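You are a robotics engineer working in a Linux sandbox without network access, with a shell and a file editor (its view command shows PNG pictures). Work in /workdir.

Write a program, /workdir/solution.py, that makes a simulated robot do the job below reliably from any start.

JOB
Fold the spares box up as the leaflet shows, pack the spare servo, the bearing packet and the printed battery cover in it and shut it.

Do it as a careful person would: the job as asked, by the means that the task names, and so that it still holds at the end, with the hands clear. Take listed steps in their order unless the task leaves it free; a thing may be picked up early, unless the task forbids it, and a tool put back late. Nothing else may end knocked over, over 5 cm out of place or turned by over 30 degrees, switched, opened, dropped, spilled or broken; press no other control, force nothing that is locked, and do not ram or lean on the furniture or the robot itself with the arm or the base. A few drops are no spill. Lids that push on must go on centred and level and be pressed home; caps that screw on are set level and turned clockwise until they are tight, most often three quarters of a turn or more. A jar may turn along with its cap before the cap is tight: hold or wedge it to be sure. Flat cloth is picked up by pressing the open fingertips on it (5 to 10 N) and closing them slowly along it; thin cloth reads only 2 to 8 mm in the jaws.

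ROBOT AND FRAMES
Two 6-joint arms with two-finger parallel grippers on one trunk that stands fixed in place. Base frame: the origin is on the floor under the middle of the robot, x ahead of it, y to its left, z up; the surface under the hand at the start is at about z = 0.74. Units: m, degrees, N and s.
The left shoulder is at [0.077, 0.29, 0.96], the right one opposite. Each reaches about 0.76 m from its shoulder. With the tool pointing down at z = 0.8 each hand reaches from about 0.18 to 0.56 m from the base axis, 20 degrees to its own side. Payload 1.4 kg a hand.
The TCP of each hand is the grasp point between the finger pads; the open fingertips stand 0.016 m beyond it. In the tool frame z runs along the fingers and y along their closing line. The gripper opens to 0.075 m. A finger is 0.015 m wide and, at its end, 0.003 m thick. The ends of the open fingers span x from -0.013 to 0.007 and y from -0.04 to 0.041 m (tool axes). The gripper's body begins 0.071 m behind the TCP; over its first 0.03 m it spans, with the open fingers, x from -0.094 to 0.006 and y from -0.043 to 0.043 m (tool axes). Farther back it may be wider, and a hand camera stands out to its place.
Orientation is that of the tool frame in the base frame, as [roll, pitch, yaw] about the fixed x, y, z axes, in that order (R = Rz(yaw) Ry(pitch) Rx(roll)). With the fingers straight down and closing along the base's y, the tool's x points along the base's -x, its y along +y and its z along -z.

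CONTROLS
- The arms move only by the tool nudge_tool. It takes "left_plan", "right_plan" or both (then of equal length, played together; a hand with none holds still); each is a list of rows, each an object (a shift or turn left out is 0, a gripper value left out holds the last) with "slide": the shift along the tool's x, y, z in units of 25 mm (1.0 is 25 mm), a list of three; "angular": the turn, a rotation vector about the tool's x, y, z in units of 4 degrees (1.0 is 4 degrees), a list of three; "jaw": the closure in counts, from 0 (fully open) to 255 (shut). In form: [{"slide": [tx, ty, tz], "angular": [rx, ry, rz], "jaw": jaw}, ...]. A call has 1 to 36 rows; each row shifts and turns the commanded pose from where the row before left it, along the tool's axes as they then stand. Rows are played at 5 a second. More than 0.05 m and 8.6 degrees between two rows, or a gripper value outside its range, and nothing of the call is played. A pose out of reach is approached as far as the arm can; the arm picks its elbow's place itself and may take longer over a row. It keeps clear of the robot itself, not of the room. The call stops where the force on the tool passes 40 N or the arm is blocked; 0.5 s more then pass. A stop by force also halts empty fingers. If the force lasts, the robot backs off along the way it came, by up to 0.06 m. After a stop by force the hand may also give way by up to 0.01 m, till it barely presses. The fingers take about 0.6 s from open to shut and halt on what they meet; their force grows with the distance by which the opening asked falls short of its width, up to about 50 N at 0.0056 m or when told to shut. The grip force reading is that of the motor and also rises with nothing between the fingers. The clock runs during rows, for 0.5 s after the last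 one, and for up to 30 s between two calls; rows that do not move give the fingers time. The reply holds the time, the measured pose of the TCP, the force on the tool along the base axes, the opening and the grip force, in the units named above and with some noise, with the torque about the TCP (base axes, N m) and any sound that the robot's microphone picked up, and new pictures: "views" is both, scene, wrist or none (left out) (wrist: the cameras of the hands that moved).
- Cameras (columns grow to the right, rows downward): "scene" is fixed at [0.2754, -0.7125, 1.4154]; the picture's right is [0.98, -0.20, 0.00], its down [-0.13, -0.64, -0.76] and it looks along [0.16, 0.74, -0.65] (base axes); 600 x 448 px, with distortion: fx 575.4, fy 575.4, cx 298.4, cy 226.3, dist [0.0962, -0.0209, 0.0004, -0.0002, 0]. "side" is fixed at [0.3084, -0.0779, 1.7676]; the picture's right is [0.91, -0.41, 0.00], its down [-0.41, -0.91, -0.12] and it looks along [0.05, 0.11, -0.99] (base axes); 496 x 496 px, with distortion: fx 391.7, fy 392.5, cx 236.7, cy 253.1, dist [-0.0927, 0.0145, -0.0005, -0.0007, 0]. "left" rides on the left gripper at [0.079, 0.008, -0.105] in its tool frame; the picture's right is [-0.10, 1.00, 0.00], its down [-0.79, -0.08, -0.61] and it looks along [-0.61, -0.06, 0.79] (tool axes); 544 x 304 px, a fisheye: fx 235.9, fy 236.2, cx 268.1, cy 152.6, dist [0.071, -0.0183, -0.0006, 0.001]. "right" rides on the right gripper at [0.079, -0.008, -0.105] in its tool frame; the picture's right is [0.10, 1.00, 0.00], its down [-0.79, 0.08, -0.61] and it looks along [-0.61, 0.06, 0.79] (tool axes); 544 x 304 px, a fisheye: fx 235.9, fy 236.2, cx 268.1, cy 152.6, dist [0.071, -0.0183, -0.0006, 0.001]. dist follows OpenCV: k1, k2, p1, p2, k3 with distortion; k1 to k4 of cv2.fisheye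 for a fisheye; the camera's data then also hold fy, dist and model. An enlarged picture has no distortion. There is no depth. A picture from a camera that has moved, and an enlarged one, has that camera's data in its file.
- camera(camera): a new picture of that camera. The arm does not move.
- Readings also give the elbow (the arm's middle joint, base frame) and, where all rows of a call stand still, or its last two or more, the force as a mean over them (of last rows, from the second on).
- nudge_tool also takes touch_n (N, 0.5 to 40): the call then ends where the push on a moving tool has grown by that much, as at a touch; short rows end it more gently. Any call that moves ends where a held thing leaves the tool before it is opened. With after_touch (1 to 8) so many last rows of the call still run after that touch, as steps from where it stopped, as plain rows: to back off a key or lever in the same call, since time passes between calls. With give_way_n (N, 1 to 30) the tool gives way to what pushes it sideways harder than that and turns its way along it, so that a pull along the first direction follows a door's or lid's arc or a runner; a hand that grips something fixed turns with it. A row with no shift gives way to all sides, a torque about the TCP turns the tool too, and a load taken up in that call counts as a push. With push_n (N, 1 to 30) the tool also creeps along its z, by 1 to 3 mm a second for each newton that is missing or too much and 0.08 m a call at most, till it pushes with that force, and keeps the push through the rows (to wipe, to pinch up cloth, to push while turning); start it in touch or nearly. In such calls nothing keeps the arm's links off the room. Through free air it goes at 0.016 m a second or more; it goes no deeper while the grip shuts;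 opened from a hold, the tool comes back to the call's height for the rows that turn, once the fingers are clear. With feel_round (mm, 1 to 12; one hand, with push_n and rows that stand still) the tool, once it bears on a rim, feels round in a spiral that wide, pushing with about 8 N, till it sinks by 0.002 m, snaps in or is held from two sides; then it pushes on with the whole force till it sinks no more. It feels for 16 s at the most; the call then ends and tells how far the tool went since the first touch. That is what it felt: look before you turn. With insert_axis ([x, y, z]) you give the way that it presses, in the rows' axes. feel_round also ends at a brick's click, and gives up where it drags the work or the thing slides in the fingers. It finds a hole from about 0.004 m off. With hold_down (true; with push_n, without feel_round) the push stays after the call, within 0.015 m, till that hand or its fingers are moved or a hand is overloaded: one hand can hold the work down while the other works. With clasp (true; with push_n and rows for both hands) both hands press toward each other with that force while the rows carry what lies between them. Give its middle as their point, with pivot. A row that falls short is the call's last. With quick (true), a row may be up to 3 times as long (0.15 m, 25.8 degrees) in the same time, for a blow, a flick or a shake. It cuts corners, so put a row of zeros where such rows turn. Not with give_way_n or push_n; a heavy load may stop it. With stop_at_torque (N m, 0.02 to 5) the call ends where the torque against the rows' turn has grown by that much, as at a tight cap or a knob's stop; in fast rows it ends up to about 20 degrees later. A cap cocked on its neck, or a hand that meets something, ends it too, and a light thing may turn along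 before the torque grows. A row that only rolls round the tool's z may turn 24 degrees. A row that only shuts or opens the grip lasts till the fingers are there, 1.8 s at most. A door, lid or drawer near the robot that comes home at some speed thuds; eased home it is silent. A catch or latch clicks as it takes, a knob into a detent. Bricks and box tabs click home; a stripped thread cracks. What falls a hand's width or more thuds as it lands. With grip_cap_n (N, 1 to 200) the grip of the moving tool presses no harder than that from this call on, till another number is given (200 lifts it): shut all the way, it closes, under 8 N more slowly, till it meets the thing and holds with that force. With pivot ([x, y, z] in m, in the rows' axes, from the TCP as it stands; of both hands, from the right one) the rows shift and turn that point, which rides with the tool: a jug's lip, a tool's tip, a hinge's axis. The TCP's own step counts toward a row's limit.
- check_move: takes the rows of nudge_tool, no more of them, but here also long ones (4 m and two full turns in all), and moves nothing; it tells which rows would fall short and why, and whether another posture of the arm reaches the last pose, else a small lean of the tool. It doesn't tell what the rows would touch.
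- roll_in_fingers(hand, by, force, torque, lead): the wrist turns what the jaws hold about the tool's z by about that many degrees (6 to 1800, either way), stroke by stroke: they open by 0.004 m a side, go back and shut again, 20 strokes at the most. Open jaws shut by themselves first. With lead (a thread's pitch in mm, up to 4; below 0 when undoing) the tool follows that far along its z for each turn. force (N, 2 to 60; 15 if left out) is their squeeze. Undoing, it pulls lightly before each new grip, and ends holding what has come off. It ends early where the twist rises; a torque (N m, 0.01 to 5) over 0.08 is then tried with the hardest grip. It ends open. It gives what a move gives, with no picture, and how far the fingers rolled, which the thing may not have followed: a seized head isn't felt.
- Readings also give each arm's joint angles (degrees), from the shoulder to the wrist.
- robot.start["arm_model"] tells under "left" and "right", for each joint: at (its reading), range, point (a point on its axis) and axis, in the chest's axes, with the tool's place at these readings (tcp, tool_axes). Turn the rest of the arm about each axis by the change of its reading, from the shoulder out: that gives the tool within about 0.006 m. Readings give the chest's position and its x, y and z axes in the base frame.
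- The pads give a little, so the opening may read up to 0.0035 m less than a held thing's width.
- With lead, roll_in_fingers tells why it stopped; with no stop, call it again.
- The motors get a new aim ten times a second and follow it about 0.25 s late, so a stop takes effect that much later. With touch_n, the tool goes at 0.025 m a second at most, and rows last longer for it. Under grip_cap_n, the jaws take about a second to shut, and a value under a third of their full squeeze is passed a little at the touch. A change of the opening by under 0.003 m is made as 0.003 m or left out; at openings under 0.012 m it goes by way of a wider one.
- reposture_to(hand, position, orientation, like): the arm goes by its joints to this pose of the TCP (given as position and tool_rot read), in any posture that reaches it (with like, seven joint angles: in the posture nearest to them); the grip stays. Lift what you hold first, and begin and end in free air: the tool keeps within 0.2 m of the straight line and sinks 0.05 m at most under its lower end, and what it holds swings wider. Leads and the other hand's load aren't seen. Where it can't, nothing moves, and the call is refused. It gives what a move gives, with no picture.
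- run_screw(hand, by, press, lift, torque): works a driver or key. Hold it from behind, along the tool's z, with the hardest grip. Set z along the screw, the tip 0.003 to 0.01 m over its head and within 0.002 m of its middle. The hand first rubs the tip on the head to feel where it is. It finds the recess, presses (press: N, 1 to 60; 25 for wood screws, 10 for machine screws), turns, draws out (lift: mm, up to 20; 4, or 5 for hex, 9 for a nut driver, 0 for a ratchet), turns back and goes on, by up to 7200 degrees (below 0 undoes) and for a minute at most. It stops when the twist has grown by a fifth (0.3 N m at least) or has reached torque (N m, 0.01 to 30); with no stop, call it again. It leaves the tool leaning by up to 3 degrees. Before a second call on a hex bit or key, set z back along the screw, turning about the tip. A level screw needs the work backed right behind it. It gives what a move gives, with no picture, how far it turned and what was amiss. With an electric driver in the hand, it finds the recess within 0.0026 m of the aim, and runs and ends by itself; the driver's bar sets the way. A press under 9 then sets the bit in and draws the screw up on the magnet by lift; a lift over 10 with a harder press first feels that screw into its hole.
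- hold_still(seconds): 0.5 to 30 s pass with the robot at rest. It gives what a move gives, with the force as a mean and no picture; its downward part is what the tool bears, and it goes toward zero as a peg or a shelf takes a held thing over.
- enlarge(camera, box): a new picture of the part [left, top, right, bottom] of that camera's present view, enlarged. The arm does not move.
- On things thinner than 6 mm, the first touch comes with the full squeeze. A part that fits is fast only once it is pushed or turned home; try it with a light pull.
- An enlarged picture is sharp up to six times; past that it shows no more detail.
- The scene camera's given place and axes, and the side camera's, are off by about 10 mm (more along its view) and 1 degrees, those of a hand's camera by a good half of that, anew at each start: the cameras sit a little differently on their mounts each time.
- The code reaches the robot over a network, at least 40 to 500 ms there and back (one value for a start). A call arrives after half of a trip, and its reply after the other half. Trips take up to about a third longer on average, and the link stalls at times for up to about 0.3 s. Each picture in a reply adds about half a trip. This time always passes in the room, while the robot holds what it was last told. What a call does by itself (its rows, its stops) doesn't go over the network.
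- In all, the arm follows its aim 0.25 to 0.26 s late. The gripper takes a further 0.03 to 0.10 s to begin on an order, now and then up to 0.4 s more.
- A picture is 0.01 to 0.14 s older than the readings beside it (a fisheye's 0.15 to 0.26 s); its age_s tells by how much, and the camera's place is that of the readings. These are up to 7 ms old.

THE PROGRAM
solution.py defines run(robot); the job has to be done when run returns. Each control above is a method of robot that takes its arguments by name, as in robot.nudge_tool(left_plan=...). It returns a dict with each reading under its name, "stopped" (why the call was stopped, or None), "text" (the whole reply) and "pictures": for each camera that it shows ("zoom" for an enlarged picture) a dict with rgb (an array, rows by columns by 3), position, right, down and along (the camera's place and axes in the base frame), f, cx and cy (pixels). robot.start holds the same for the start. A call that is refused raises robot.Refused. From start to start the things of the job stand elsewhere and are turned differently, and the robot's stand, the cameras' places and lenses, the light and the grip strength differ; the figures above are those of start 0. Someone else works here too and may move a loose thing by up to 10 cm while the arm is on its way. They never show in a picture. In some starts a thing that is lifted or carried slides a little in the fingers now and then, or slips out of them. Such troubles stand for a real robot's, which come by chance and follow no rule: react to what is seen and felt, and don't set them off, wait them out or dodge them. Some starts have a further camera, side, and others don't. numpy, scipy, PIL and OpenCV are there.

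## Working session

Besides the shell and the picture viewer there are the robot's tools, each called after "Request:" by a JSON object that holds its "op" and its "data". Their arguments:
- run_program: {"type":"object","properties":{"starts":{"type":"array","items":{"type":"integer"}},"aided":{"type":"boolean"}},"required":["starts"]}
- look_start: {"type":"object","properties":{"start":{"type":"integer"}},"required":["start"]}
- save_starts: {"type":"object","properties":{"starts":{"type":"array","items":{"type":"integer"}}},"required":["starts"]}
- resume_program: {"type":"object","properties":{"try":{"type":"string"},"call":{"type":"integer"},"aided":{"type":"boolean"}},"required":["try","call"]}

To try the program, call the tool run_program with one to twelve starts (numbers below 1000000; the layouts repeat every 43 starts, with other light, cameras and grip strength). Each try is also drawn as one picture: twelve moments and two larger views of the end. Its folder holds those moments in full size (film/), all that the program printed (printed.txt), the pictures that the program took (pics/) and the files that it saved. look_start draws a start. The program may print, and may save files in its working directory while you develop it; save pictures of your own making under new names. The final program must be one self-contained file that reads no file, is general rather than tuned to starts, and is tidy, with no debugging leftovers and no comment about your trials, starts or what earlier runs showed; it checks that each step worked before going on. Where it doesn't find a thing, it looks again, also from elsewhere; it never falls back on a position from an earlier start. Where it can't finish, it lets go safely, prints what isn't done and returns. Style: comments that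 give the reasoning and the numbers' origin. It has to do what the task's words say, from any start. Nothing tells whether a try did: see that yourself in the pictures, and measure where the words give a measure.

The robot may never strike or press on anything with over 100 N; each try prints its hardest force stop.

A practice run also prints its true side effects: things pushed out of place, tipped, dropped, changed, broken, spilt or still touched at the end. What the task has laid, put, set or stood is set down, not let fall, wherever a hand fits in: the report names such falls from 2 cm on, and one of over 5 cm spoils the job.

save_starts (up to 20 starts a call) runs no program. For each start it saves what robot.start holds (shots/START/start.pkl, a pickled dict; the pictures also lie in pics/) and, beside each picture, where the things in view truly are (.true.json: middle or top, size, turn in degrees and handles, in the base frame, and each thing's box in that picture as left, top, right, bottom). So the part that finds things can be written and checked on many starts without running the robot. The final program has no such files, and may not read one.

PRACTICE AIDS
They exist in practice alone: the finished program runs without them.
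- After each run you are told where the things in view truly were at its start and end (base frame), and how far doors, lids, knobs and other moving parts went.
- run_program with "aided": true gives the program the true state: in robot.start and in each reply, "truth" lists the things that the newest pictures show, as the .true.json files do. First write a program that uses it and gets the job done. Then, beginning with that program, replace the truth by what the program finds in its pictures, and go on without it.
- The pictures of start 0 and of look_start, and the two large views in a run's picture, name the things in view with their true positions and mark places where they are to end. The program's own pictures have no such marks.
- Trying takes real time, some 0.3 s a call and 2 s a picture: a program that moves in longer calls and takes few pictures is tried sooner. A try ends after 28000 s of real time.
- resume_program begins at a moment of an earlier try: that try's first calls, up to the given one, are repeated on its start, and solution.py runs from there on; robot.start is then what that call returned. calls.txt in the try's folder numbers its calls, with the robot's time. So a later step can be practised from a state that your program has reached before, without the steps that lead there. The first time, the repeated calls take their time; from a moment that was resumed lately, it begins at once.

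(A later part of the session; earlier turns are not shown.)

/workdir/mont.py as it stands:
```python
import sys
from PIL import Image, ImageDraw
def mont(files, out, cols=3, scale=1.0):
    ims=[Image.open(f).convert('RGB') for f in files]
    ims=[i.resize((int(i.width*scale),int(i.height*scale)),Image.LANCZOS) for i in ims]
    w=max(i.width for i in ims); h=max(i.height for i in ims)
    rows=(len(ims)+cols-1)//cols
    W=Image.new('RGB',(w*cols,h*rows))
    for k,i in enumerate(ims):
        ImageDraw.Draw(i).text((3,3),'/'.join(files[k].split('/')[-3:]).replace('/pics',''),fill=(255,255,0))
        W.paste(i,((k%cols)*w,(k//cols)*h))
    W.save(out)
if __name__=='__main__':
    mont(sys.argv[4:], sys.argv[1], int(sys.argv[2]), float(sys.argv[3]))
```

```bash
cd /workdir && ./lg 230; python3 mont.py /tmp/a.png 3 0.7 $(ls runs/047*/pics/*zoom.png | tail -5)
```

```text
# runs/047_start6
272 on flap bk=90 lid=88 fl=4 | dbox[0 0 0] | L[-92.9 1.7 55.9] lag[ 1 -2 1 0 0 0] w12 g1 F[-1 2 2]
274 behind bk=90 lid=88 fl=4 | dbox[0 0 0] | R[93.3 16.1 5.1] lag[-3 -1 0 0 1 0] w0 g29 F[ 4 1 -1]
275 post bk=90 lid=88 fl=4 | dbox[0 0 0] | R[90.1 15 -0.6] lag[0 0 1 0 0 0] w0 g29 F[ 3 1 16] | L[-91.8 1.2 56.2] lag[0 -1 1 0 0 0] w12 g0 F[-2 2 1]
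277 (2, 18) bk=90 lid=88 fl=24 | dbox[0 0 0] | L[-89.5 1 46.4] lag[-1 -1 2 0 0 0] w13 g5 F[-2 0 5]
278 (5, 33) bk=90 lid=88 fl=24 | dbox[5 0.9 0 ] | L[-88.9 1.1 46.8] lag[-3 -2 0 0 1 -1] w12 g3 F[-6 0 3]
280 (11, 45) bk=90 lid=87 fl=24 | dbox[ 5 1.9 -0.3] | L[-87.9 1.4 47.9] lag[ 2 -3 5 -1 0 0] w13 g3 F[-7 0 -1]
281 (18, 55) bk=90 lid=86 fl=23 | dbox[ 6 2.9 -1.4] | L[-88.1 1.3 52 ] lag[ 9 -5 11 -1 -2 1] w13 g4 F[-8 0 -2]
283 (24, 65) bk=90 lid=88 fl=13 | dbox[ 6.1 3.9 -2.9] | L[-87 2.1 54.4] lag[19 -9 19 -2 -4 1] w14 g10 F[-11 0 -2]
284 (27, 75) bk=90 lid=88 fl=10 | dbox[ 7.1 5.9 -4 ] | L[-86.9 2 54.1] lag[ 28 -12 25 -4 -6 2] w14 g10 F[-14 0 0]
285 (26, 83) bk=90 lid=89 fl=11 | dbox[ 7.1 5.9 -4 ] | L[-86.4 2.7 53.4] lag[ 31 -12 22 -4 -6 2] w14 g11 F[-16 4 5]
286 (19, 85) bk=90 lid=88 fl=25 | dbox[ 8.1 5.9 -4.8] | L[-85.4 2.1 46.6] lag[ 25 -13 16 -4 -4 2] w14 g15 F[-16 2 8]
288 free bk=90 lid=79 fl=-12 | dbox[ 7.1 6.9 -3.7] z2 t1 | L[-92.7 0.8 97.8] lag[-2 -3 -1 -1 1 0] w2 g18 F[ 1 -2 -1]
289 no post bk=90 lid=79 fl=-12 | dbox[ 7.1 6.9 -3.7] z2 t1
 NOTE 291 stopped in row 8 (left hand): the held thing left the tool; the commanded pose is now the measured one []
291 shut bk=87 lid=83 fl=1 | dbox[64.1 5.2 1.9] | L[-99.1 1.7 84.1] lag[0 0 0 0 0 0] w0 g0 F[1 0 2]
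292 off bk=82 lid=52 fl=1 | dbox[64.1 5.2 1.9] | L[-98.8 2.7 122 ] lag[0 -1 -2 0 0 0] w0 g0 F[0 0 -2]
295 end bk?=82 lid=53 | dbox[61 1.2 -1.9]
```

```bash
cd /workdir && ls && wc -l src/*.py dev/*.py
```

```text
__pycache__
dev
lg
mk.sh
mont.py
pics
runs
shots
solution.py
src
start0
   252 src/a_base.py
   321 src/b_vision.py
   364 src/c_steps.py
    57 src/z_dev.py
    20 dev/cal1.py
    40 dev/cal2.py
    30 dev/cal3.py
    28 dev/e1.py
    29 dev/e10.py
    19 dev/e11.py
    20 dev/e12.py
    21 dev/e13.py
    10 dev/e14.py
    16 dev/e15.py
    11 dev/e2.py
    19 dev/e3.py
    17 dev/e4.py
    19 dev/e5.py
    18 dev/e6.py
    21 dev/e7.py
    19 dev/e8.py
    25 dev/e9.py
    21 dev/geo1.py
    13 dev/k1.py
    16 dev/k2.py
    12 dev/k3.py
    19 dev/lag1.py
    12 dev/lay.py
   129 dev/lib0.py
    21 dev/stiff.py
    18 dev/tcal.py
    24 dev/tips1.py
    19 dev/tri.py
    82 dev/v0.py
     6 dev/x1.py
     5 dev/x10.py
    24 dev/x11.py
     6 dev/x12.py
     3 dev/x13.py
    22 dev/x2.py
    13 dev/x3.py
    27 dev/x4.py
    12 dev/x5.py
    15 dev/x6.py
     5 dev/x7.py
    16 dev/x8.py
     7 dev/x9.py
  1923 total
```

```bash
cd /workdir && cat src/a_base.py
```

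```text
import re

import cv2
import numpy as np
from scipy.optimize import least_squares
from scipy.spatial.transform import Rotation


# ------------------------------------------------------------------ geometry
# Lengths are in mm and angles in degrees; a pose is a 4 x 4 matrix.

def vec(*a):
    return np.array(a[0] if len(a) == 1 else a, float)


def rot(v):
    """Rotation matrix of a rotation vector."""
    return cv2.Rodrigues(np.radians(vec(v)))[0]


def rotvec(R):
    return Rotation.from_matrix(R).as_rotvec(degrees=True)


def Rx(a):
    return rot([a, 0, 0])


def Ry(a):
    return rot([0, a, 0])


def Rz(a):
    return rot([0, 0, a])


def pose(R=np.eye(3), p=(0, 0, 0)):
    M = np.eye(4)
    M[:3, :3], M[:3, 3] = R, p
    return M


def inv(M):
    return pose(M[:3, :3].T, -M[:3, :3].T @ M[:3, 3])


def apply(M, points):
    return np.asarray(points, float) @ M[:3, :3].T + M[:3, 3]


def about(point, R):
    """The turn R about a point."""
    return pose(R, vec(point) - R @ vec(point))


def twist(x):
    return pose(rot(x[3:6]), x[:3])


def gap(a, b):
    """Shift and turn, in the outer frame, that lead from pose a to pose b."""
    return np.r_[b[:3, 3] - a[:3, 3], rotvec(b[:3, :3] @ a[:3, :3].T)]


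def on_table(x, y, yaw):
    return pose(Rz(yaw), (x, y, TABLE))


def yaw_of(M):
    return np.degrees(np.arctan2(M[1, 0], M[0, 0]))


TABLE = 740.0
DOWN = np.diag([-1.0, 1.0, -1.0])        # fingers down, closing along y
MIRROR = np.diag([1.0, -1.0, 1.0, 1.0])  # makes a left-hand pose of a right-hand one
TIP = pose(p=(0, 0, 16))                 # the fingers' ends, seen from the TCP
OPEN = 75.0


class Failed(Exception):
    """A step could not be done."""


# ---------------------------------------------------------------------- arms

class Arm:
    """One arm. Its poses are those of the point midway between the fingers' ends."""

    JOINTS = [0, 1, 3, 4, 5, 6]          # the model's third joint is a dummy
    # How far each joint trails its command in the direction it last moved (its friction
    # over its stiffness); found by comparing commanded with measured joint angles.
    TRAIL = vec(0.24, 0.94, 0.57, 0.62, 0.48, 0.41)
    # The joints' stiffness in N mm per radian: the slope of their torque over their lag.
    STIFFNESS = vec(80, 80, 80, 10, 10, 10) * 1e3
    wrench = np.zeros(6)                 # force (N) and torque (N mm) that the hand is to exert

    def __init__(self, name, start):
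        self.name = name
        self.side = 1 if name == 'left' else -1
        model, chest = start['arm_model'][name], vec(start['chest position'])
        self.q0 = vec(model['at'])[self.JOINTS]
        self.range = vec(model['range'])[self.JOINTS]
        self.points = (vec(model['point'])[self.JOINTS] + chest) * 1e3
        self.axes = vec(model['axis'])[self.JOINTS]
        self.axes /= np.linalg.norm(self.axes, axis=1)[:, None]
        axes = Rotation.from_matrix(vec(model['tool_axes']).T).as_matrix()
        self.home = pose(axes, (vec(model['tcp']) + chest) * 1e3) @ TIP
        self.offset = np.zeros(6)        # true joint angles minus the readings
        self.mount = np.eye(4)           # true camera pose in its nominal frame
        self.read(start)
        self.resync()

    def forward(self, q):
        """Pose and Jacobian (per degree) at the joint angles q."""
        M, points, axes = np.eye(4), [], []
        for point, axis, angle in zip(self.points, self.axes, q - self.q0):
            points.append(apply(M, point))
            axes.append(M[:3, :3] @ axis)
            M = M @ about(point, rot(axis * angle))
        M = M @ self.home
        return M, np.vstack([np.radians(np.cross(axes, M[:3, 3] - points)).T, vec(axes).T])

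    def solve(self, target, q, margin=2.0):
        """Joint angles near q for a pose, a margin inside their range, and the miss in mm."""
        weight = vec(1, 1, 1, 2, 2, 2)
        low = self.range[:, 0] + self.offset + margin
        high = self.range[:, 1] + self.offset - margin
        for _ in range(30):
            M, J = self.forward(q)
            e, J = gap(M, target) * weight, J * weight[:, None]
            if np.linalg.norm(e) < 0.05:
                break
            pull = J.T @ e
            J = J * ~((q <= low) & (pull < 0) | (q >= high) & (pull > 0))
            dq = np.linalg.solve(J.T @ J + 0.01 * np.eye(6), J.T @ e)
            if np.abs(dq).max() < 0.002:
                break
            q = np.clip(q + dq * min(1, 20 / np.abs(dq).max()), low, high)
        return q, np.linalg.norm(e)

    def read(self, reply):
        n = self.name
        R = Rotation.from_euler('xyz', reply[n + '_tool_rot'], degrees=True).as_matrix()
        self.reading = pose(R, vec(reply[n + '_position']) * 1e3) @ TIP
        self.q = vec(reply[n + '_joint angles'])[self.JOINTS]
        self.width = reply[n + '_gripper_width'] * 1e3
        self.grip = reply[n + '_finger_force']
        self.force = vec(reply[n + '_wrist_force'])

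    def corrected(self, q, reading, offset):
        return self.forward(q + offset)[0] @ inv(self.forward(q)[0]) @ reading

    @property
    def now(self):
        """Where the fingertips truly are."""
        return self.corrected(self.q, self.reading, self.offset)

    @property
    def command(self):
        return self.sent, self.aim, self.aim_q, self.lead, self.wrench

    @command.setter
    def command(self, state):
        self.sent, self.aim, self.aim_q, self.lead, self.wrench = state

    def resync(self):
        """After a stop the robot takes the measured pose for its command."""
        self.sent = self.reading
        self.aim, self.aim_q, self.lead = self.now, self.q + self.offset, np.zeros(6)
        self.wrench = np.zeros(6)

    def spring(self, q, wrench):
        """How far the joints' commands must lie beyond q for the hand to exert a wrench."""
        J = self.forward(q)[1]
        return np.degrees((np.degrees(J[:3].T) @ wrench[:3] + J[3:].T @ wrench[3:]) / self.STIFFNESS)

    def row(self, target, wrench):
        """The row that brings the fingertips to a pose and has them exert a wrench there."""
        q, _ = self.solve(target, self.aim_q)
        self.lead = np.clip(self.lead + 2 * (q - self.aim_q), -self.TRAIL, self.TRAIL)
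        self.wrench = wrench
        command = self.forward(q - self.offset + self.lead + self.spring(q, wrench))[0]
        step = TIP @ inv(self.sent) @ command @ inv(TIP)
        # A row may go 50 mm and 8.6 degrees; what is left over goes into the next one.
        x = gap(np.eye(4), step)
        x /= max(1, np.linalg.norm(x[:3]) / 49, np.linalg.norm(x[3:]) / 8.5)
        self.aim, self.aim_q, self.sent = target, q, self.sent @ inv(TIP) @ twist(x) @ TIP
        return {'slide': (x[:3] / 25).round(5).tolist(), 'angular': (x[3:] / 4).round(5).tolist()}


class Way:
    """A waypoint: a pose (None stays), an opening (None stays), and a force that the point
    `finger` mm along the closing line is to exert. All are reached by degrees."""

    def __init__(self, pose=None, width=None, force=(0, 0, 0), finger=0.0):
        self.pose, self.width = pose, width
        self.wrench = np.r_[force, np.cross(pose[:3, 1] * finger, force) if finger else (0, 0, 0)]


class Body:
    """Both arms, moved through lists of fingertip poses."""

    def __init__(self, robot):
        self.robot = robot
        self.left, self.right = Arm('left', robot.start), Arm('right', robot.start)
        self.arms = (self.left, self.right)
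        self.reply = robot.start

    def call(self, control, **arguments):
        self.reply = getattr(self.robot, control)(**arguments)
        for arm in self.arms:
            if arm.name + '_position' in self.reply:
                arm.read(self.reply)
        return self.reply

    def move(self, paths, step=20.0, turn=6.0, rest=0, **options):
        """Plays {arm: [pose or Way, ...]}, at most step mm, turn degrees and 4 N a row.

        Returns False where the robot stopped early."""
        paths = {arm: [w if isinstance(w, Way) else Way(w) for w in path] for arm, path in paths.items()}
        rows = {arm: [] for arm in paths}
        opening = {arm: arm.width for arm in paths}
        for ways in zip(*paths.values()):
            legs = [(arm, way, arm.aim, gap(arm.aim, arm.aim if way.pose is None else way.pose), arm.wrench)
                    for arm, way in zip(paths, ways)]
            count = max(max(np.linalg.norm(d[:3]) / step, np.linalg.norm(d[3:]) / turn,
                            np.linalg.norm((way.wrench - wrench)[:3]) / 4) for _, way, _, d, wrench in legs)
            count = max(1, int(np.ceil(count - 1e-6)))
            for arm, way, first, d, wrench in legs:
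                for t in np.arange(1, count + 1) / count:
                    row = arm.row(pose(rot(d[3:] * t) @ first[:3, :3], first[:3, 3] + d[:3] * t),
                                  wrench + (way.wrench - wrench) * t)
                    if way.width is not None:
                        asked = opening[arm] + (way.width - opening[arm]) * t
                        row['jaw'] = int(round(255 * np.clip(1 - asked / OPEN, 0, 1)))
                    rows[arm].append((row, arm.command))
                if way.width is not None:
                    opening[arm] = way.width
        for arm in paths:
            rows[arm] += [(arm.row(arm.aim, arm.wrench), arm.command) for _ in range(rest)]
        for first in range(0, len(rows[arm]), 36):
            plans = {arm.name + '_plan': [row for row, _ in rows[arm][first:first + 36]] for arm in paths}
            reply = self.call('nudge_tool', **plans, **options)
            short = dict(re.findall(r'(left|right) hand out of reach\D*(\d+)', reply['text']))
            if reply['stopped'] or short:
                for arm in self.arms:
                    if reply['stopped'] or arm.name in short:
                        arm.resync()
                    elif arm in paths:   # a row that falls short is the last for both hands
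                        arm.command = rows[arm][first + min(map(int, short.values())) - 1][1]
                return False
        return True
```

```bash
cd /workdir && cat src/c_steps.py
```

```text
# ----------------------------------------------------------------------- job
# Hand poses are written for the right hand and mirrored for the left.

def tips(u, v, z, R=DOWN, finger=0.0):
    """The hand's pose that puts the point `finger` mm along the closing line at (u, v, z)."""
    return pose(R, vec(u, v, z) - R[:, 1] * finger)


def mirrored(arm, M):
    return MIRROR @ M @ MIRROR if arm.side > 0 else M


PARK = tips(290, -270, 900, Rx(10) @ DOWN)
OUTER, INNER = -OPEN / 2, OPEN / 2


class Job(Body):

    def __init__(self, robot):
        super().__init__(robot)
        self.box = None
        self.angles = {}

    def other(self, arm):
        return self.left if arm is self.right else self.right

    def at(self, arm, *place, **options):
        """A pose given in the box's frame."""
        return self.box @ mirrored(arm, tips(*place, **options))

    def picture(self, arm):
        return Picture(self.call('camera', camera=arm.name)['pictures'][arm.name], arm)

    def view_from(self, arm, where):
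        self.move({arm: [where]}, step=35, turn=7, rest=3, views='wrist')
        if arm.name not in self.reply.get('pictures', {}):
            return self.picture(arm)
        return Picture(self.reply['pictures'][arm.name], arm)

    def park(self, *arms):
        self.move({arm: [Way(mirrored(arm, PARK), OPEN)] for arm in arms}, step=35, turn=7)

    def rise(self, *arms, height=95):
        self.move({arm: [pose(arm.aim[:3, :3], (*arm.aim[:2, 3], max(arm.aim[2, 3], TABLE + height)))]
                   for arm in arms}, step=25)

    def learn_arms(self):
        pictures = []
        self.park(*self.arms)
        for arm in self.arms:
            for where in (tips(300, -80, 950), tips(360, -120, 815, Rx(-18) @ DOWN),
                          tips(360, -30, 820, Rx(45) @ DOWN), tips(460, -90, 820, Ry(-15) @ DOWN),
                          tips(340, -40, 825, Rz(90) @ DOWN), tips(340, -60, 830, Rx(35) @ Rz(90) @ DOWN)):
                pictures.append(self.view_from(arm, mirrored(arm, where)))
            self.park(arm)
        self.box, share = calibrate(pictures, self.box)
        for arm in self.arms:
            arm.aim_q = arm.aim_q + arm.offset
            arm.aim = arm.forward(arm.aim_q)[0]
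        return share

    def look(self, arms, doubts={}, slip=10.0):
        pictures = [self.picture(arm) for arm in arms]
        self.box, self.angles, sigma, count = track(pictures, self.box, self.angles, doubts, slip)
        return sigma, count

    def drag(self, goal):
        arm = self.right if self.box[1, 3] < 0 else self.left
        self.move({arm: [self.at(arm, 0, -20, 90), self.at(arm, 0, -20, 12)]}, step=25)
        self.move({arm: [self.at(arm, 0, -20, -7)]}, step=4)
        self.note('pressed', arm)
        held = inv(arm.now) @ self.box
        for _ in range(3):
            left = goal @ inv(self.box)
            self.move({arm: [left @ arm.aim]}, step=8, turn=3, rest=1)
            M = arm.now @ held
            self.box = on_table(*(M[:2, 3]), yaw_of(M))
            self.note('drag', arm)
        self.move({arm: [self.at(arm, 0, -20, -5), self.at(arm, 0, -20, 15)]}, step=8)
        self.note('off', arm)
        self.move({arm: [self.at(arm, -50, -60, 150)]}, step=30, rest=2)
        self.look([arm], slip=15)

    def way(self, arm, place, R=DOWN, width=None, finger=0.0, force=(0, 0, 0)):
        """A waypoint given in the box's frame, for the right hand or mirrored for the left."""
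        force = self.box[:3, :3] @ (vec(force) * (1, -arm.side, 1))
        return Way(self.at(arm, *place, R, finger), width, force, -finger * arm.side)

    def tip(self, arm, finger=0.0):
        """Where a point of the closing line is, in the box's frame as the right hand has it."""
        return apply(mirrored(arm, inv(self.box) @ arm.now), (0, finger, 0))

    def hold(self, arm, u=0, v=-40, lean=0, force=22, width=56):
        """Presses the card down with two fingertips, the hand leaning out of the other's way."""
        R = Ry(-lean) @ Rx(30) @ Rz(90) @ DOWN
        self.move({arm: [self.way(arm, p, R, width) for p in ((u, v - 30, 110), (u, v, 50), (u, v, 12))]}, step=30, turn=7)
        self.move({arm: [self.way(arm, (u, v, 1), R)]}, step=3)
        self.move({arm: [self.way(arm, (u, v, 0), R, force=(0, 0, -force))]})
        self.note('hold', arm)

    def unhold(self, arm):
        self.move({arm: [pose(p=(0, 0, 2)) @ arm.aim, pose(p=(0, 0, 50)) @ arm.aim,
                         pose(p=(0, 30 * arm.side, 110)) @ arm.aim]}, step=15)

    def fold_up(self, arm, u, hinge, depth, length, most, lean=0, extra=0):
        """Folds a panel that lies flat, from v = -hinge to depth mm farther out, to `most` degrees."""

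        def finger(angle, radius, tilt, along=0.0, across=0.0, down=0.0, width=OPEN):
            c, s = np.cos(np.radians(angle)), np.sin(np.radians(angle))
            R = Rx(tilt) @ Ry(-lean * np.clip(angle / 90 - 0.5, 0, 1)) @ DOWN
            return self.way(arm, (u, -hinge - radius * c, radius * s), R, width, -width / 2,
                            (0, along * c + across * s, across * c - along * s - down))

        def slipped():
            _, v, z = self.tip(arm, OUTER)
            self.note(f'r {depth - np.hypot(v + hinge, z):.0f}', arm)
            return np.hypot(v + hinge, z) < depth - 10

        self.move({arm: [finger(40, depth + 45, 9)]}, step=30, turn=7)
        for stroke in range(6):
            self.move({arm: [finger(14, depth + 9, 9)]})
            self.move({arm: [finger(0, depth + 5, 9), finger(0, depth + 5, 9, down=4)]}, step=3)
            self.move({arm: [finger(0, depth, 9, along=8, down=4)]}, step=2, rest=1)
            self.move({arm: [finger(a, depth, 9 + 0.6 * a, along=7, across=length / depth * min(a / 13, 1))
                             for a in (5, 12, 19, 26, 33)]}, turn=8)
            if not slipped():
                break
            self.move({arm: [finger(40, depth + 20, 15)]})
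            self.note('back', arm)
        else:
            raise Failed('lift')
        radius = depth - 10
        arc = [finger(a, radius, np.interp(a, (130, 170), (25, 15)), width=20,
                      across=1.1 * length / radius + extra * np.clip((a - 130) / 25, 0, 1))
               for a in np.linspace(55, most, 12)]
        self.move({arm: arc}, step=7, rest=3)
        self.note('most', arm)
        self.move({arm: [finger(a, radius + 2, 25, width=20) for a in np.linspace(most - 20, 65, 5)]
                   + [finger(60, depth + 45, 25)]}, step=14)
        self.note('folded', arm)

    def on_wall(self, arm, side, u, z, width=None, R=DOWN, ear=(0, 0), press=0):
        """A waypoint with the jaws astride a side wall that stands at `side` degrees, or astride
        its ear = (end, angle)."""
        M = about((0, -86, CARD / 2), Rx(90 - side)) @ about((59.7 * ear[0], -86, 0), Rz(ear[0] * ear[1])) \
            @ tips(u, -86, z, R)
        return Way(self.box @ mirrored(arm, M), width, (0, 0, -press))

    def turn_ear(self, arm, end, start, most, R=DOWN, out=45):
        """Takes an ear by its faces, the jaws set for `start` degrees, and turns it to `most`."""
        name = f"{arm.name} {'back' if end > 0 else 'front'} ear"
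        side, first = self.angles[arm.name + ' side'], self.angles.get(name, 0)

        def jaws(side, angle, z, width, askew=0):
            return self.on_wall(arm, side, end * (59.7 + out), z, width, Rz(end * askew) @ R, (end, angle))

        self.move({arm: [self.way(arm, (70 * end, -90, 110)), jaws(side, first, 100, 44, start - first),
                         jaws(side, first, 70, 44, start - first)]}, step=30, turn=8)
        self.move({arm: [jaws(side, first, 24, 44, start - first)]}, step=12)
        self.move({arm: [jaws(side, start, 24, 0)]}, step=3, rest=4, grip_cap_n=200)
        self.note('gripped', arm)
        self.move({arm: [jaws(83, a, 24, 0) for a in np.linspace(start, most, int((most - start) / 6) + 1)]}, turn=7, rest=2)
        self.note('turned', arm)
        rest = 0.545 * (most - 7.5)
        self.move({arm: [jaws(80, a, 24, 0) for a in np.linspace(most, rest, int((most - rest) / 7) + 1)]}, turn=8)
        self.move({arm: [jaws(side, rest, 24, 24), jaws(side, rest, 24, 24), jaws(side, rest, 85, 24)]}, step=18)
        self.note('ear', arm)

    def pinch_ear(self, arm, end):
        wall = -86 - 54 * np.cos(np.radians(self.angles[arm.name + ' side']))

        def jaws(inward, width, z=26, outer=wall - 7, push=0):
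            return self.way(arm, (end * (60 - inward), outer, z), DOWN, width, -width / 2, (-end * push, 0, 0))

        self.move({arm: [jaws(-45, 42, 95), jaws(-45, 42)]}, step=18, turn=8)
        self.move({arm: [jaws(-20, 42), jaws(5, 44, push=2.5), jaws(38, 44, push=2)]}, step=6)
        self.note('ear c', arm)
        self.move({arm: [jaws(40, 24, outer=-92), jaws(42, 0, outer=-89)]}, step=6, rest=4, grip_cap_n=25)
        self.note('ear d', arm)
        self.move({arm: [jaws(38, 42), jaws(5, 46), jaws(-14, 46), jaws(-14, 46, 95)]}, step=12)
        self.note('ear', arm)

    def crease_front(self, goal, most=75):
        """Both hands take the sides and tip the box onto its front wall."""
        R, side = Ry(10) @ DOWN, {arm: self.angles[arm.name + ' side'] for arm in self.arms}

        def both(legs, **options):
            self.move({arm: legs(arm) for arm in self.arms}, **options)

        both(lambda arm: [self.on_wall(arm, side[arm], 0, z, 40, R) for z in (100, 65)], step=30, turn=7)
        both(lambda arm: [self.on_wall(arm, side[arm], 0, 24, 40, R)], step=12)
        both(lambda arm: [self.on_wall(arm, side[arm], 0, 24, 0, R)], rest=4, grip_cap_n=200)
        both(lambda arm: [self.on_wall(arm, 88, 0, 24, 0, R)])
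        self.note('walls', *self.arms)
        held = {arm: inv(self.box) @ arm.aim for arm in self.arms}

        def tipped(arm, box, angle):
            M = box @ pose(p=(120 * (1 - np.cos(np.radians(angle))), 0, 0)) @ about((-62, 0, CARD / 2), Ry(-angle))
            return Way(M @ held[arm], force=(0, 0, -angle / 40))

        both(lambda arm: [tipped(arm, self.box, a) for a in np.linspace(0, most, 19)], rest=2)
        self.note('tipped', *self.arms)
        both(lambda arm: [tipped(arm, goal, a) for a in np.linspace(most, 0, 16)], rest=1)
        self.box = goal
        both(lambda arm: [self.on_wall(arm, 88, 0, z, w, R) for z, w in ((24, 0), (24, 36), (24, 36), (95, 36))])
        self.note('creased', *self.arms)

    def grip_wall(self, arm, press=12):
        """Takes a side wall from above, stands it upright and presses it onto the table."""
        R, side = Ry(10) @ DOWN, self.angles[arm.name + ' side']
        self.move({arm: [self.on_wall(arm, side, 0, z, 40, R) for z in (100, 65)]}, step=30, turn=7)
        self.move({arm: [self.on_wall(arm, side, 0, 24, 40, R)]}, step=12)
        self.move({arm: [self.on_wall(arm, side, 0, 24, 0, R)]}, rest=4, grip_cap_n=200)
        self.move({arm: [self.on_wall(arm, 92, 0, 24, 0, R, press=press)]})
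        self.note('wall', arm)

    def let_go(self, arm, side=88):
        R = Ry(10) @ DOWN
        self.move({arm: [self.on_wall(arm, side, 0, z, w, R) for z, w in ((24, 0), (24, 36), (24, 36), (95, 36))]})

    def roll_front(self, arm, v=-45):
        """One hand raises the front wall and rolls the inner wall over it till the tabs lock."""

        def far_tip(u, z, width, lean=0, tilt=20, push=(0, 0)):
            return self.way(arm, (u, v, z), Ry(-lean) @ Rx(tilt) @ Rz(90) @ DOWN, width, -width / 2, (push[0], 0, push[1]))

        def rolled(angle, radius):
            s, c, half = np.sin(np.radians(angle)), np.cos(np.radians(angle)), np.radians(angle / 2)
            u = -62 + 5 * np.sin(half) + radius * s - 2.3 * c
            z = 54.8 + 5 * np.cos(half) + radius * c + 2.3 * s
            push = min(40 + 4 * angle, 160) / radius
            width = u + 64 + 14 * np.clip((135 - angle) / 25, 0, 1)
            return far_tip(u, z, max(width, 0), np.interp(angle, (0, 120), (12, 0)),
                           push=(push * c if c > 0 else 0, -push * s))

        self.move({arm: [far_tip(-168, 110, 0, 10, 10), far_tip(-168, 54, 0, 10, 10)]}, step=20, turn=7)
        self.note('before', arm)
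        self.move({arm: [far_tip(-141, 62, 0, 12, 15), far_tip(-111, 88, 0, 12, push=(1, 0)),
                         far_tip(-88, 100, 0, 12, push=(1.5, 0)), rolled(0, 44)]}, step=7)
        self.note('raised', arm)
        for first in (0, 30, 60, 90, 120):
            self.move({arm: [rolled(a, np.interp(a, (60, 150), (44, 38))) for a in (first + 10, first + 20, first + 30)]}, step=4)
            self.note(f'roll {first + 30}', arm)
        self.move({arm: [far_tip(-49, 19, 16)]}, step=3, grip_cap_n=200)
        self.note('near', arm)
        self.move({arm: [far_tip(-60, 19, 0)]}, step=2, rest=3)
        self.note('shut', arm)
        self.move({arm: [far_tip(-60, 19, 0)]}, rest=3, grip_cap_n=16)
        self.note('light', arm)
        for z, f in ((17, 12), (13, 20), (9, 22)):
            self.move({arm: [far_tip(-59.5, z, 0, push=(0, -f))]}, step=2, rest=1)
            self.note(f'down {z}', arm)
        self.move({arm: [far_tip(-59.5, 12, 0)]})
        self.move({arm: [Way(width=30), Way(width=30), Way(width=30)]})
        self.note('open', arm)
        self.rise(arm, height=90)

    def carry(self, arm, goal):
        """Slides the box, held by a side wall, to a new place."""
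        self.move({arm: [goal @ inv(self.box) @ arm.aim]}, step=8, turn=3, rest=1)
        self.box = goal

    def crease_back(self, arm, goal, most=88):
        """Takes a side wall and tips the box onto its back wall."""
        R = Ry(-54) @ DOWN
        self.move({arm: [self.on_wall(arm, 90, 20, z, 36, R) for z in (110, 70)]}, step=30, turn=7)
        self.move({arm: [self.on_wall(arm, 90, 20, 30, 36, R)]}, step=12)
        self.move({arm: [self.on_wall(arm, 90, 20, 30, 0, R)]}, rest=4, grip_cap_n=200)
        self.note('wall', arm)
        held = inv(self.box) @ arm.aim

        def tipped(box, angle):
            shift = (240 - box[0, 3]) * (1 - np.cos(np.radians(angle))) / (1 - np.cos(np.radians(most)))
            M = box @ pose(p=(shift, 0, 0)) @ about((62, 0, CARD / 2), Ry(angle))
            return Way(M @ held, force=(0, 0, -angle / 25))

        self.move({arm: [tipped(self.box, a) for a in np.linspace(0, most, 19)]}, rest=2)
        self.note('tipped', arm)
        self.move({arm: [tipped(goal, a) for a in np.linspace(most, 0, 16)]}, rest=1)
        self.box = goal
        self.move({arm: [self.on_wall(arm, 90, 20, z, w, R) for z, w in ((30, 0), (30, 36), (30, 36), (110, 36))]})
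        self.note('creased', arm)

    def swing_lid(self, pusher, holder, leave=36):
        """One hand backs the front wall while the other brings the lid over."""
        R = Ry(-42) @ Rx(28) @ Rz(90) @ DOWN
        self.move({holder: [self.way(holder, p, R, 0) for p in ((-70, -60, 120), (-74, 40, 75), (-74, 40, 46))]}, step=25, turn=7)
        self.move({holder: [self.way(holder, (-66, 40, 46), R)]}, step=3, rest=1)
        self.note('held', holder)

        def under(angle, v):
            c, s = np.cos(np.radians(angle)), np.sin(np.radians(angle))
            radius = np.interp(angle, (17, 90), (160, 150))
            return self.way(pusher, (62 + radius * c, v, radius * s), Rz(np.interp(angle, (17, 60), (0, 15))) @ Rx(60) @ DOWN, 0)

        def behind(rise):
            c, s = np.cos(np.radians(rise)), np.sin(np.radians(rise))
            off, radius = 2.5 + 4.5 * s, np.interp(rise, (45, 80), (86, 100))
            R = Rz(15) @ Rx(np.interp(rise, (0, 40), (40, 60))) @ DOWN
            return self.way(pusher, (62 - radius * c + off * s, -40, 54.8 + radius * s + off * c), R,
                            force=(-1, 0, -np.interp(rise, (0, 60, 90), (2, 1.5, 0))))

        self.move({pusher: [under(40, -150), under(17, -110)]}, step=25, turn=7)
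        self.move({pusher: [under(17, -66)]}, step=8)
        self.move({pusher: [under(a, np.interp(a, (30, 65), (-66, -40))) for a in np.linspace(25, 75, 6)]}, step=8)
        self.note('chain', pusher, holder)
        for a in (80, 65, 50, leave):
            self.move({pusher: [behind(a + 7), behind(a)]}, step=6)
            self.note(f'rise {a}', pusher, holder)
        self.snap((-20, 0, 60), 130)
        self.move({holder: [self.way(holder, (-74, 40, 46), R)]}, step=3, rest=1)
        self.note('lifted', pusher, holder)
        self.move({holder: [self.way(holder, p, R) for p in ((-76, -100, 55), (-76, -110, 120))]}, step=20)
        self.note('let', pusher)
        for rise in (20, 2):
            self.move({pusher: [behind(rise + 7), behind(rise)]}, step=6)
            self.note(f'rise {rise}', pusher)

    def on_lid(self, arm, rise, force=2.0, radius=86, v=-40):
        c, s = np.cos(np.radians(rise)), np.sin(np.radians(rise))
        off = 2.5 + 4.5 * s
        R = Rz(15) @ Rx(np.interp(rise, (0, 40), (40, 60))) @ DOWN
        return self.way(arm, (62 - radius * c + off * s, v, 54.8 + radius * s + off * c), R, 0, force=(0, 0, -force))

    def tuck_flap(self, pusher, holder):
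        R = Ry(-45) @ Rx(12) @ Rz(90) @ DOWN
        S = Rx(35) @ Rz(90) @ DOWN

        def on_flap(rise, droop, width=12, force=None, back=0.0):
            lid = 116.5 * vec(-np.cos(np.radians(rise)), 0, np.sin(np.radians(rise)))
            along = vec(-np.cos(np.radians(droop)), 0, -np.sin(np.radians(droop)))
            if force is None:
                arms = vec([a[[2, 0]] * (1, -1) for a in (38 * along, lid + 38 * along)])
                push = np.linalg.solve(arms, (-156, -165 * (1 - rise / 40)))
                force = (push[0], 0, push[1])
            place = vec(62, 0, 54.8 + 3) + lid + 33.5 * along + 1.5 * vec(along[2], 0, -along[0]) - back * R[:, 2]
            return self.way(pusher, place, R, width, -width / 2, force)

        free = (0, 0, 0)
        self.move({pusher: [self.way(pusher, (-100, -100, 120), R, 12), on_flap(1, 0, 12, free, 45), on_flap(1, 0, 12, free, 15)]}, step=20, turn=7)
        self.move({pusher: [on_flap(1, 0, 12, free)]}, step=3)
        self.note('on flap', pusher)
        self.move({holder: [pose(p=(0, 0, 25)) @ holder.aim] + [self.way(holder, p, S) for p in ((70, -40, 100), (112, 0, 70), (106, 15, 10))]}, step=15, turn=7)
        self.move({holder: [self.way(holder, (90, 15, 5), S)]}, step=3, rest=1)
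        self.note('behind', holder)
        self.move({holder: [self.way(holder, (90, 15, 1), S), self.way(holder, (90, 15, 0), S, force=(0, 0, -15))]}, step=3)
        self.note('post', holder, pusher)
        self.snap((0, 0, 50), 110)
        for args in ((2, 18, 12, (3, 0, -4)), (5, 33, 12, (6, 0, -2)), (11, 45, 12), (18, 55, 12), (24, 65, 6), (27, 75, 0), (26, 83, 0), (19, 85, 0)):
            self.move({pusher: [on_flap(*args)]}, step=3, rest=1)
            self.note(f'{args[:2]}', pusher)
            if args[0] in (5, 18, 19): self.snap((-50, 0, 60), 60)
        self.move({pusher: [on_flap(19, 85, 0, free, 8), on_flap(19, 85, 0, free, 50)]}, step=5)
        self.note('free', pusher)
        T = Rx(20) @ Rz(90) @ DOWN
        self.move({holder: [self.way(holder, p, S) for p in ((90, 15, 3), (108, 5, 25), (108, -70, 110))]}, step=12)
        self.note('no post')
        self.move({pusher: [self.way(pusher, p, Ry(-20) @ T) for p in ((-60, 0, 135), (-30, 0, 115))]}, step=15)
        self.move({pusher: [self.way(pusher, (-32, 0, 90), Ry(-20) @ T), self.way(pusher, (-38, 0, 70), Ry(-20) @ T, force=(0, 0, -3)),
                            self.way(pusher, (-39, 0, 57), Ry(-20) @ T, force=(0, 0, -8))]}, step=4, rest=2)
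        self.note('shut', pusher)
        self.rise(pusher, height=120)
        self.note('off', pusher)
```

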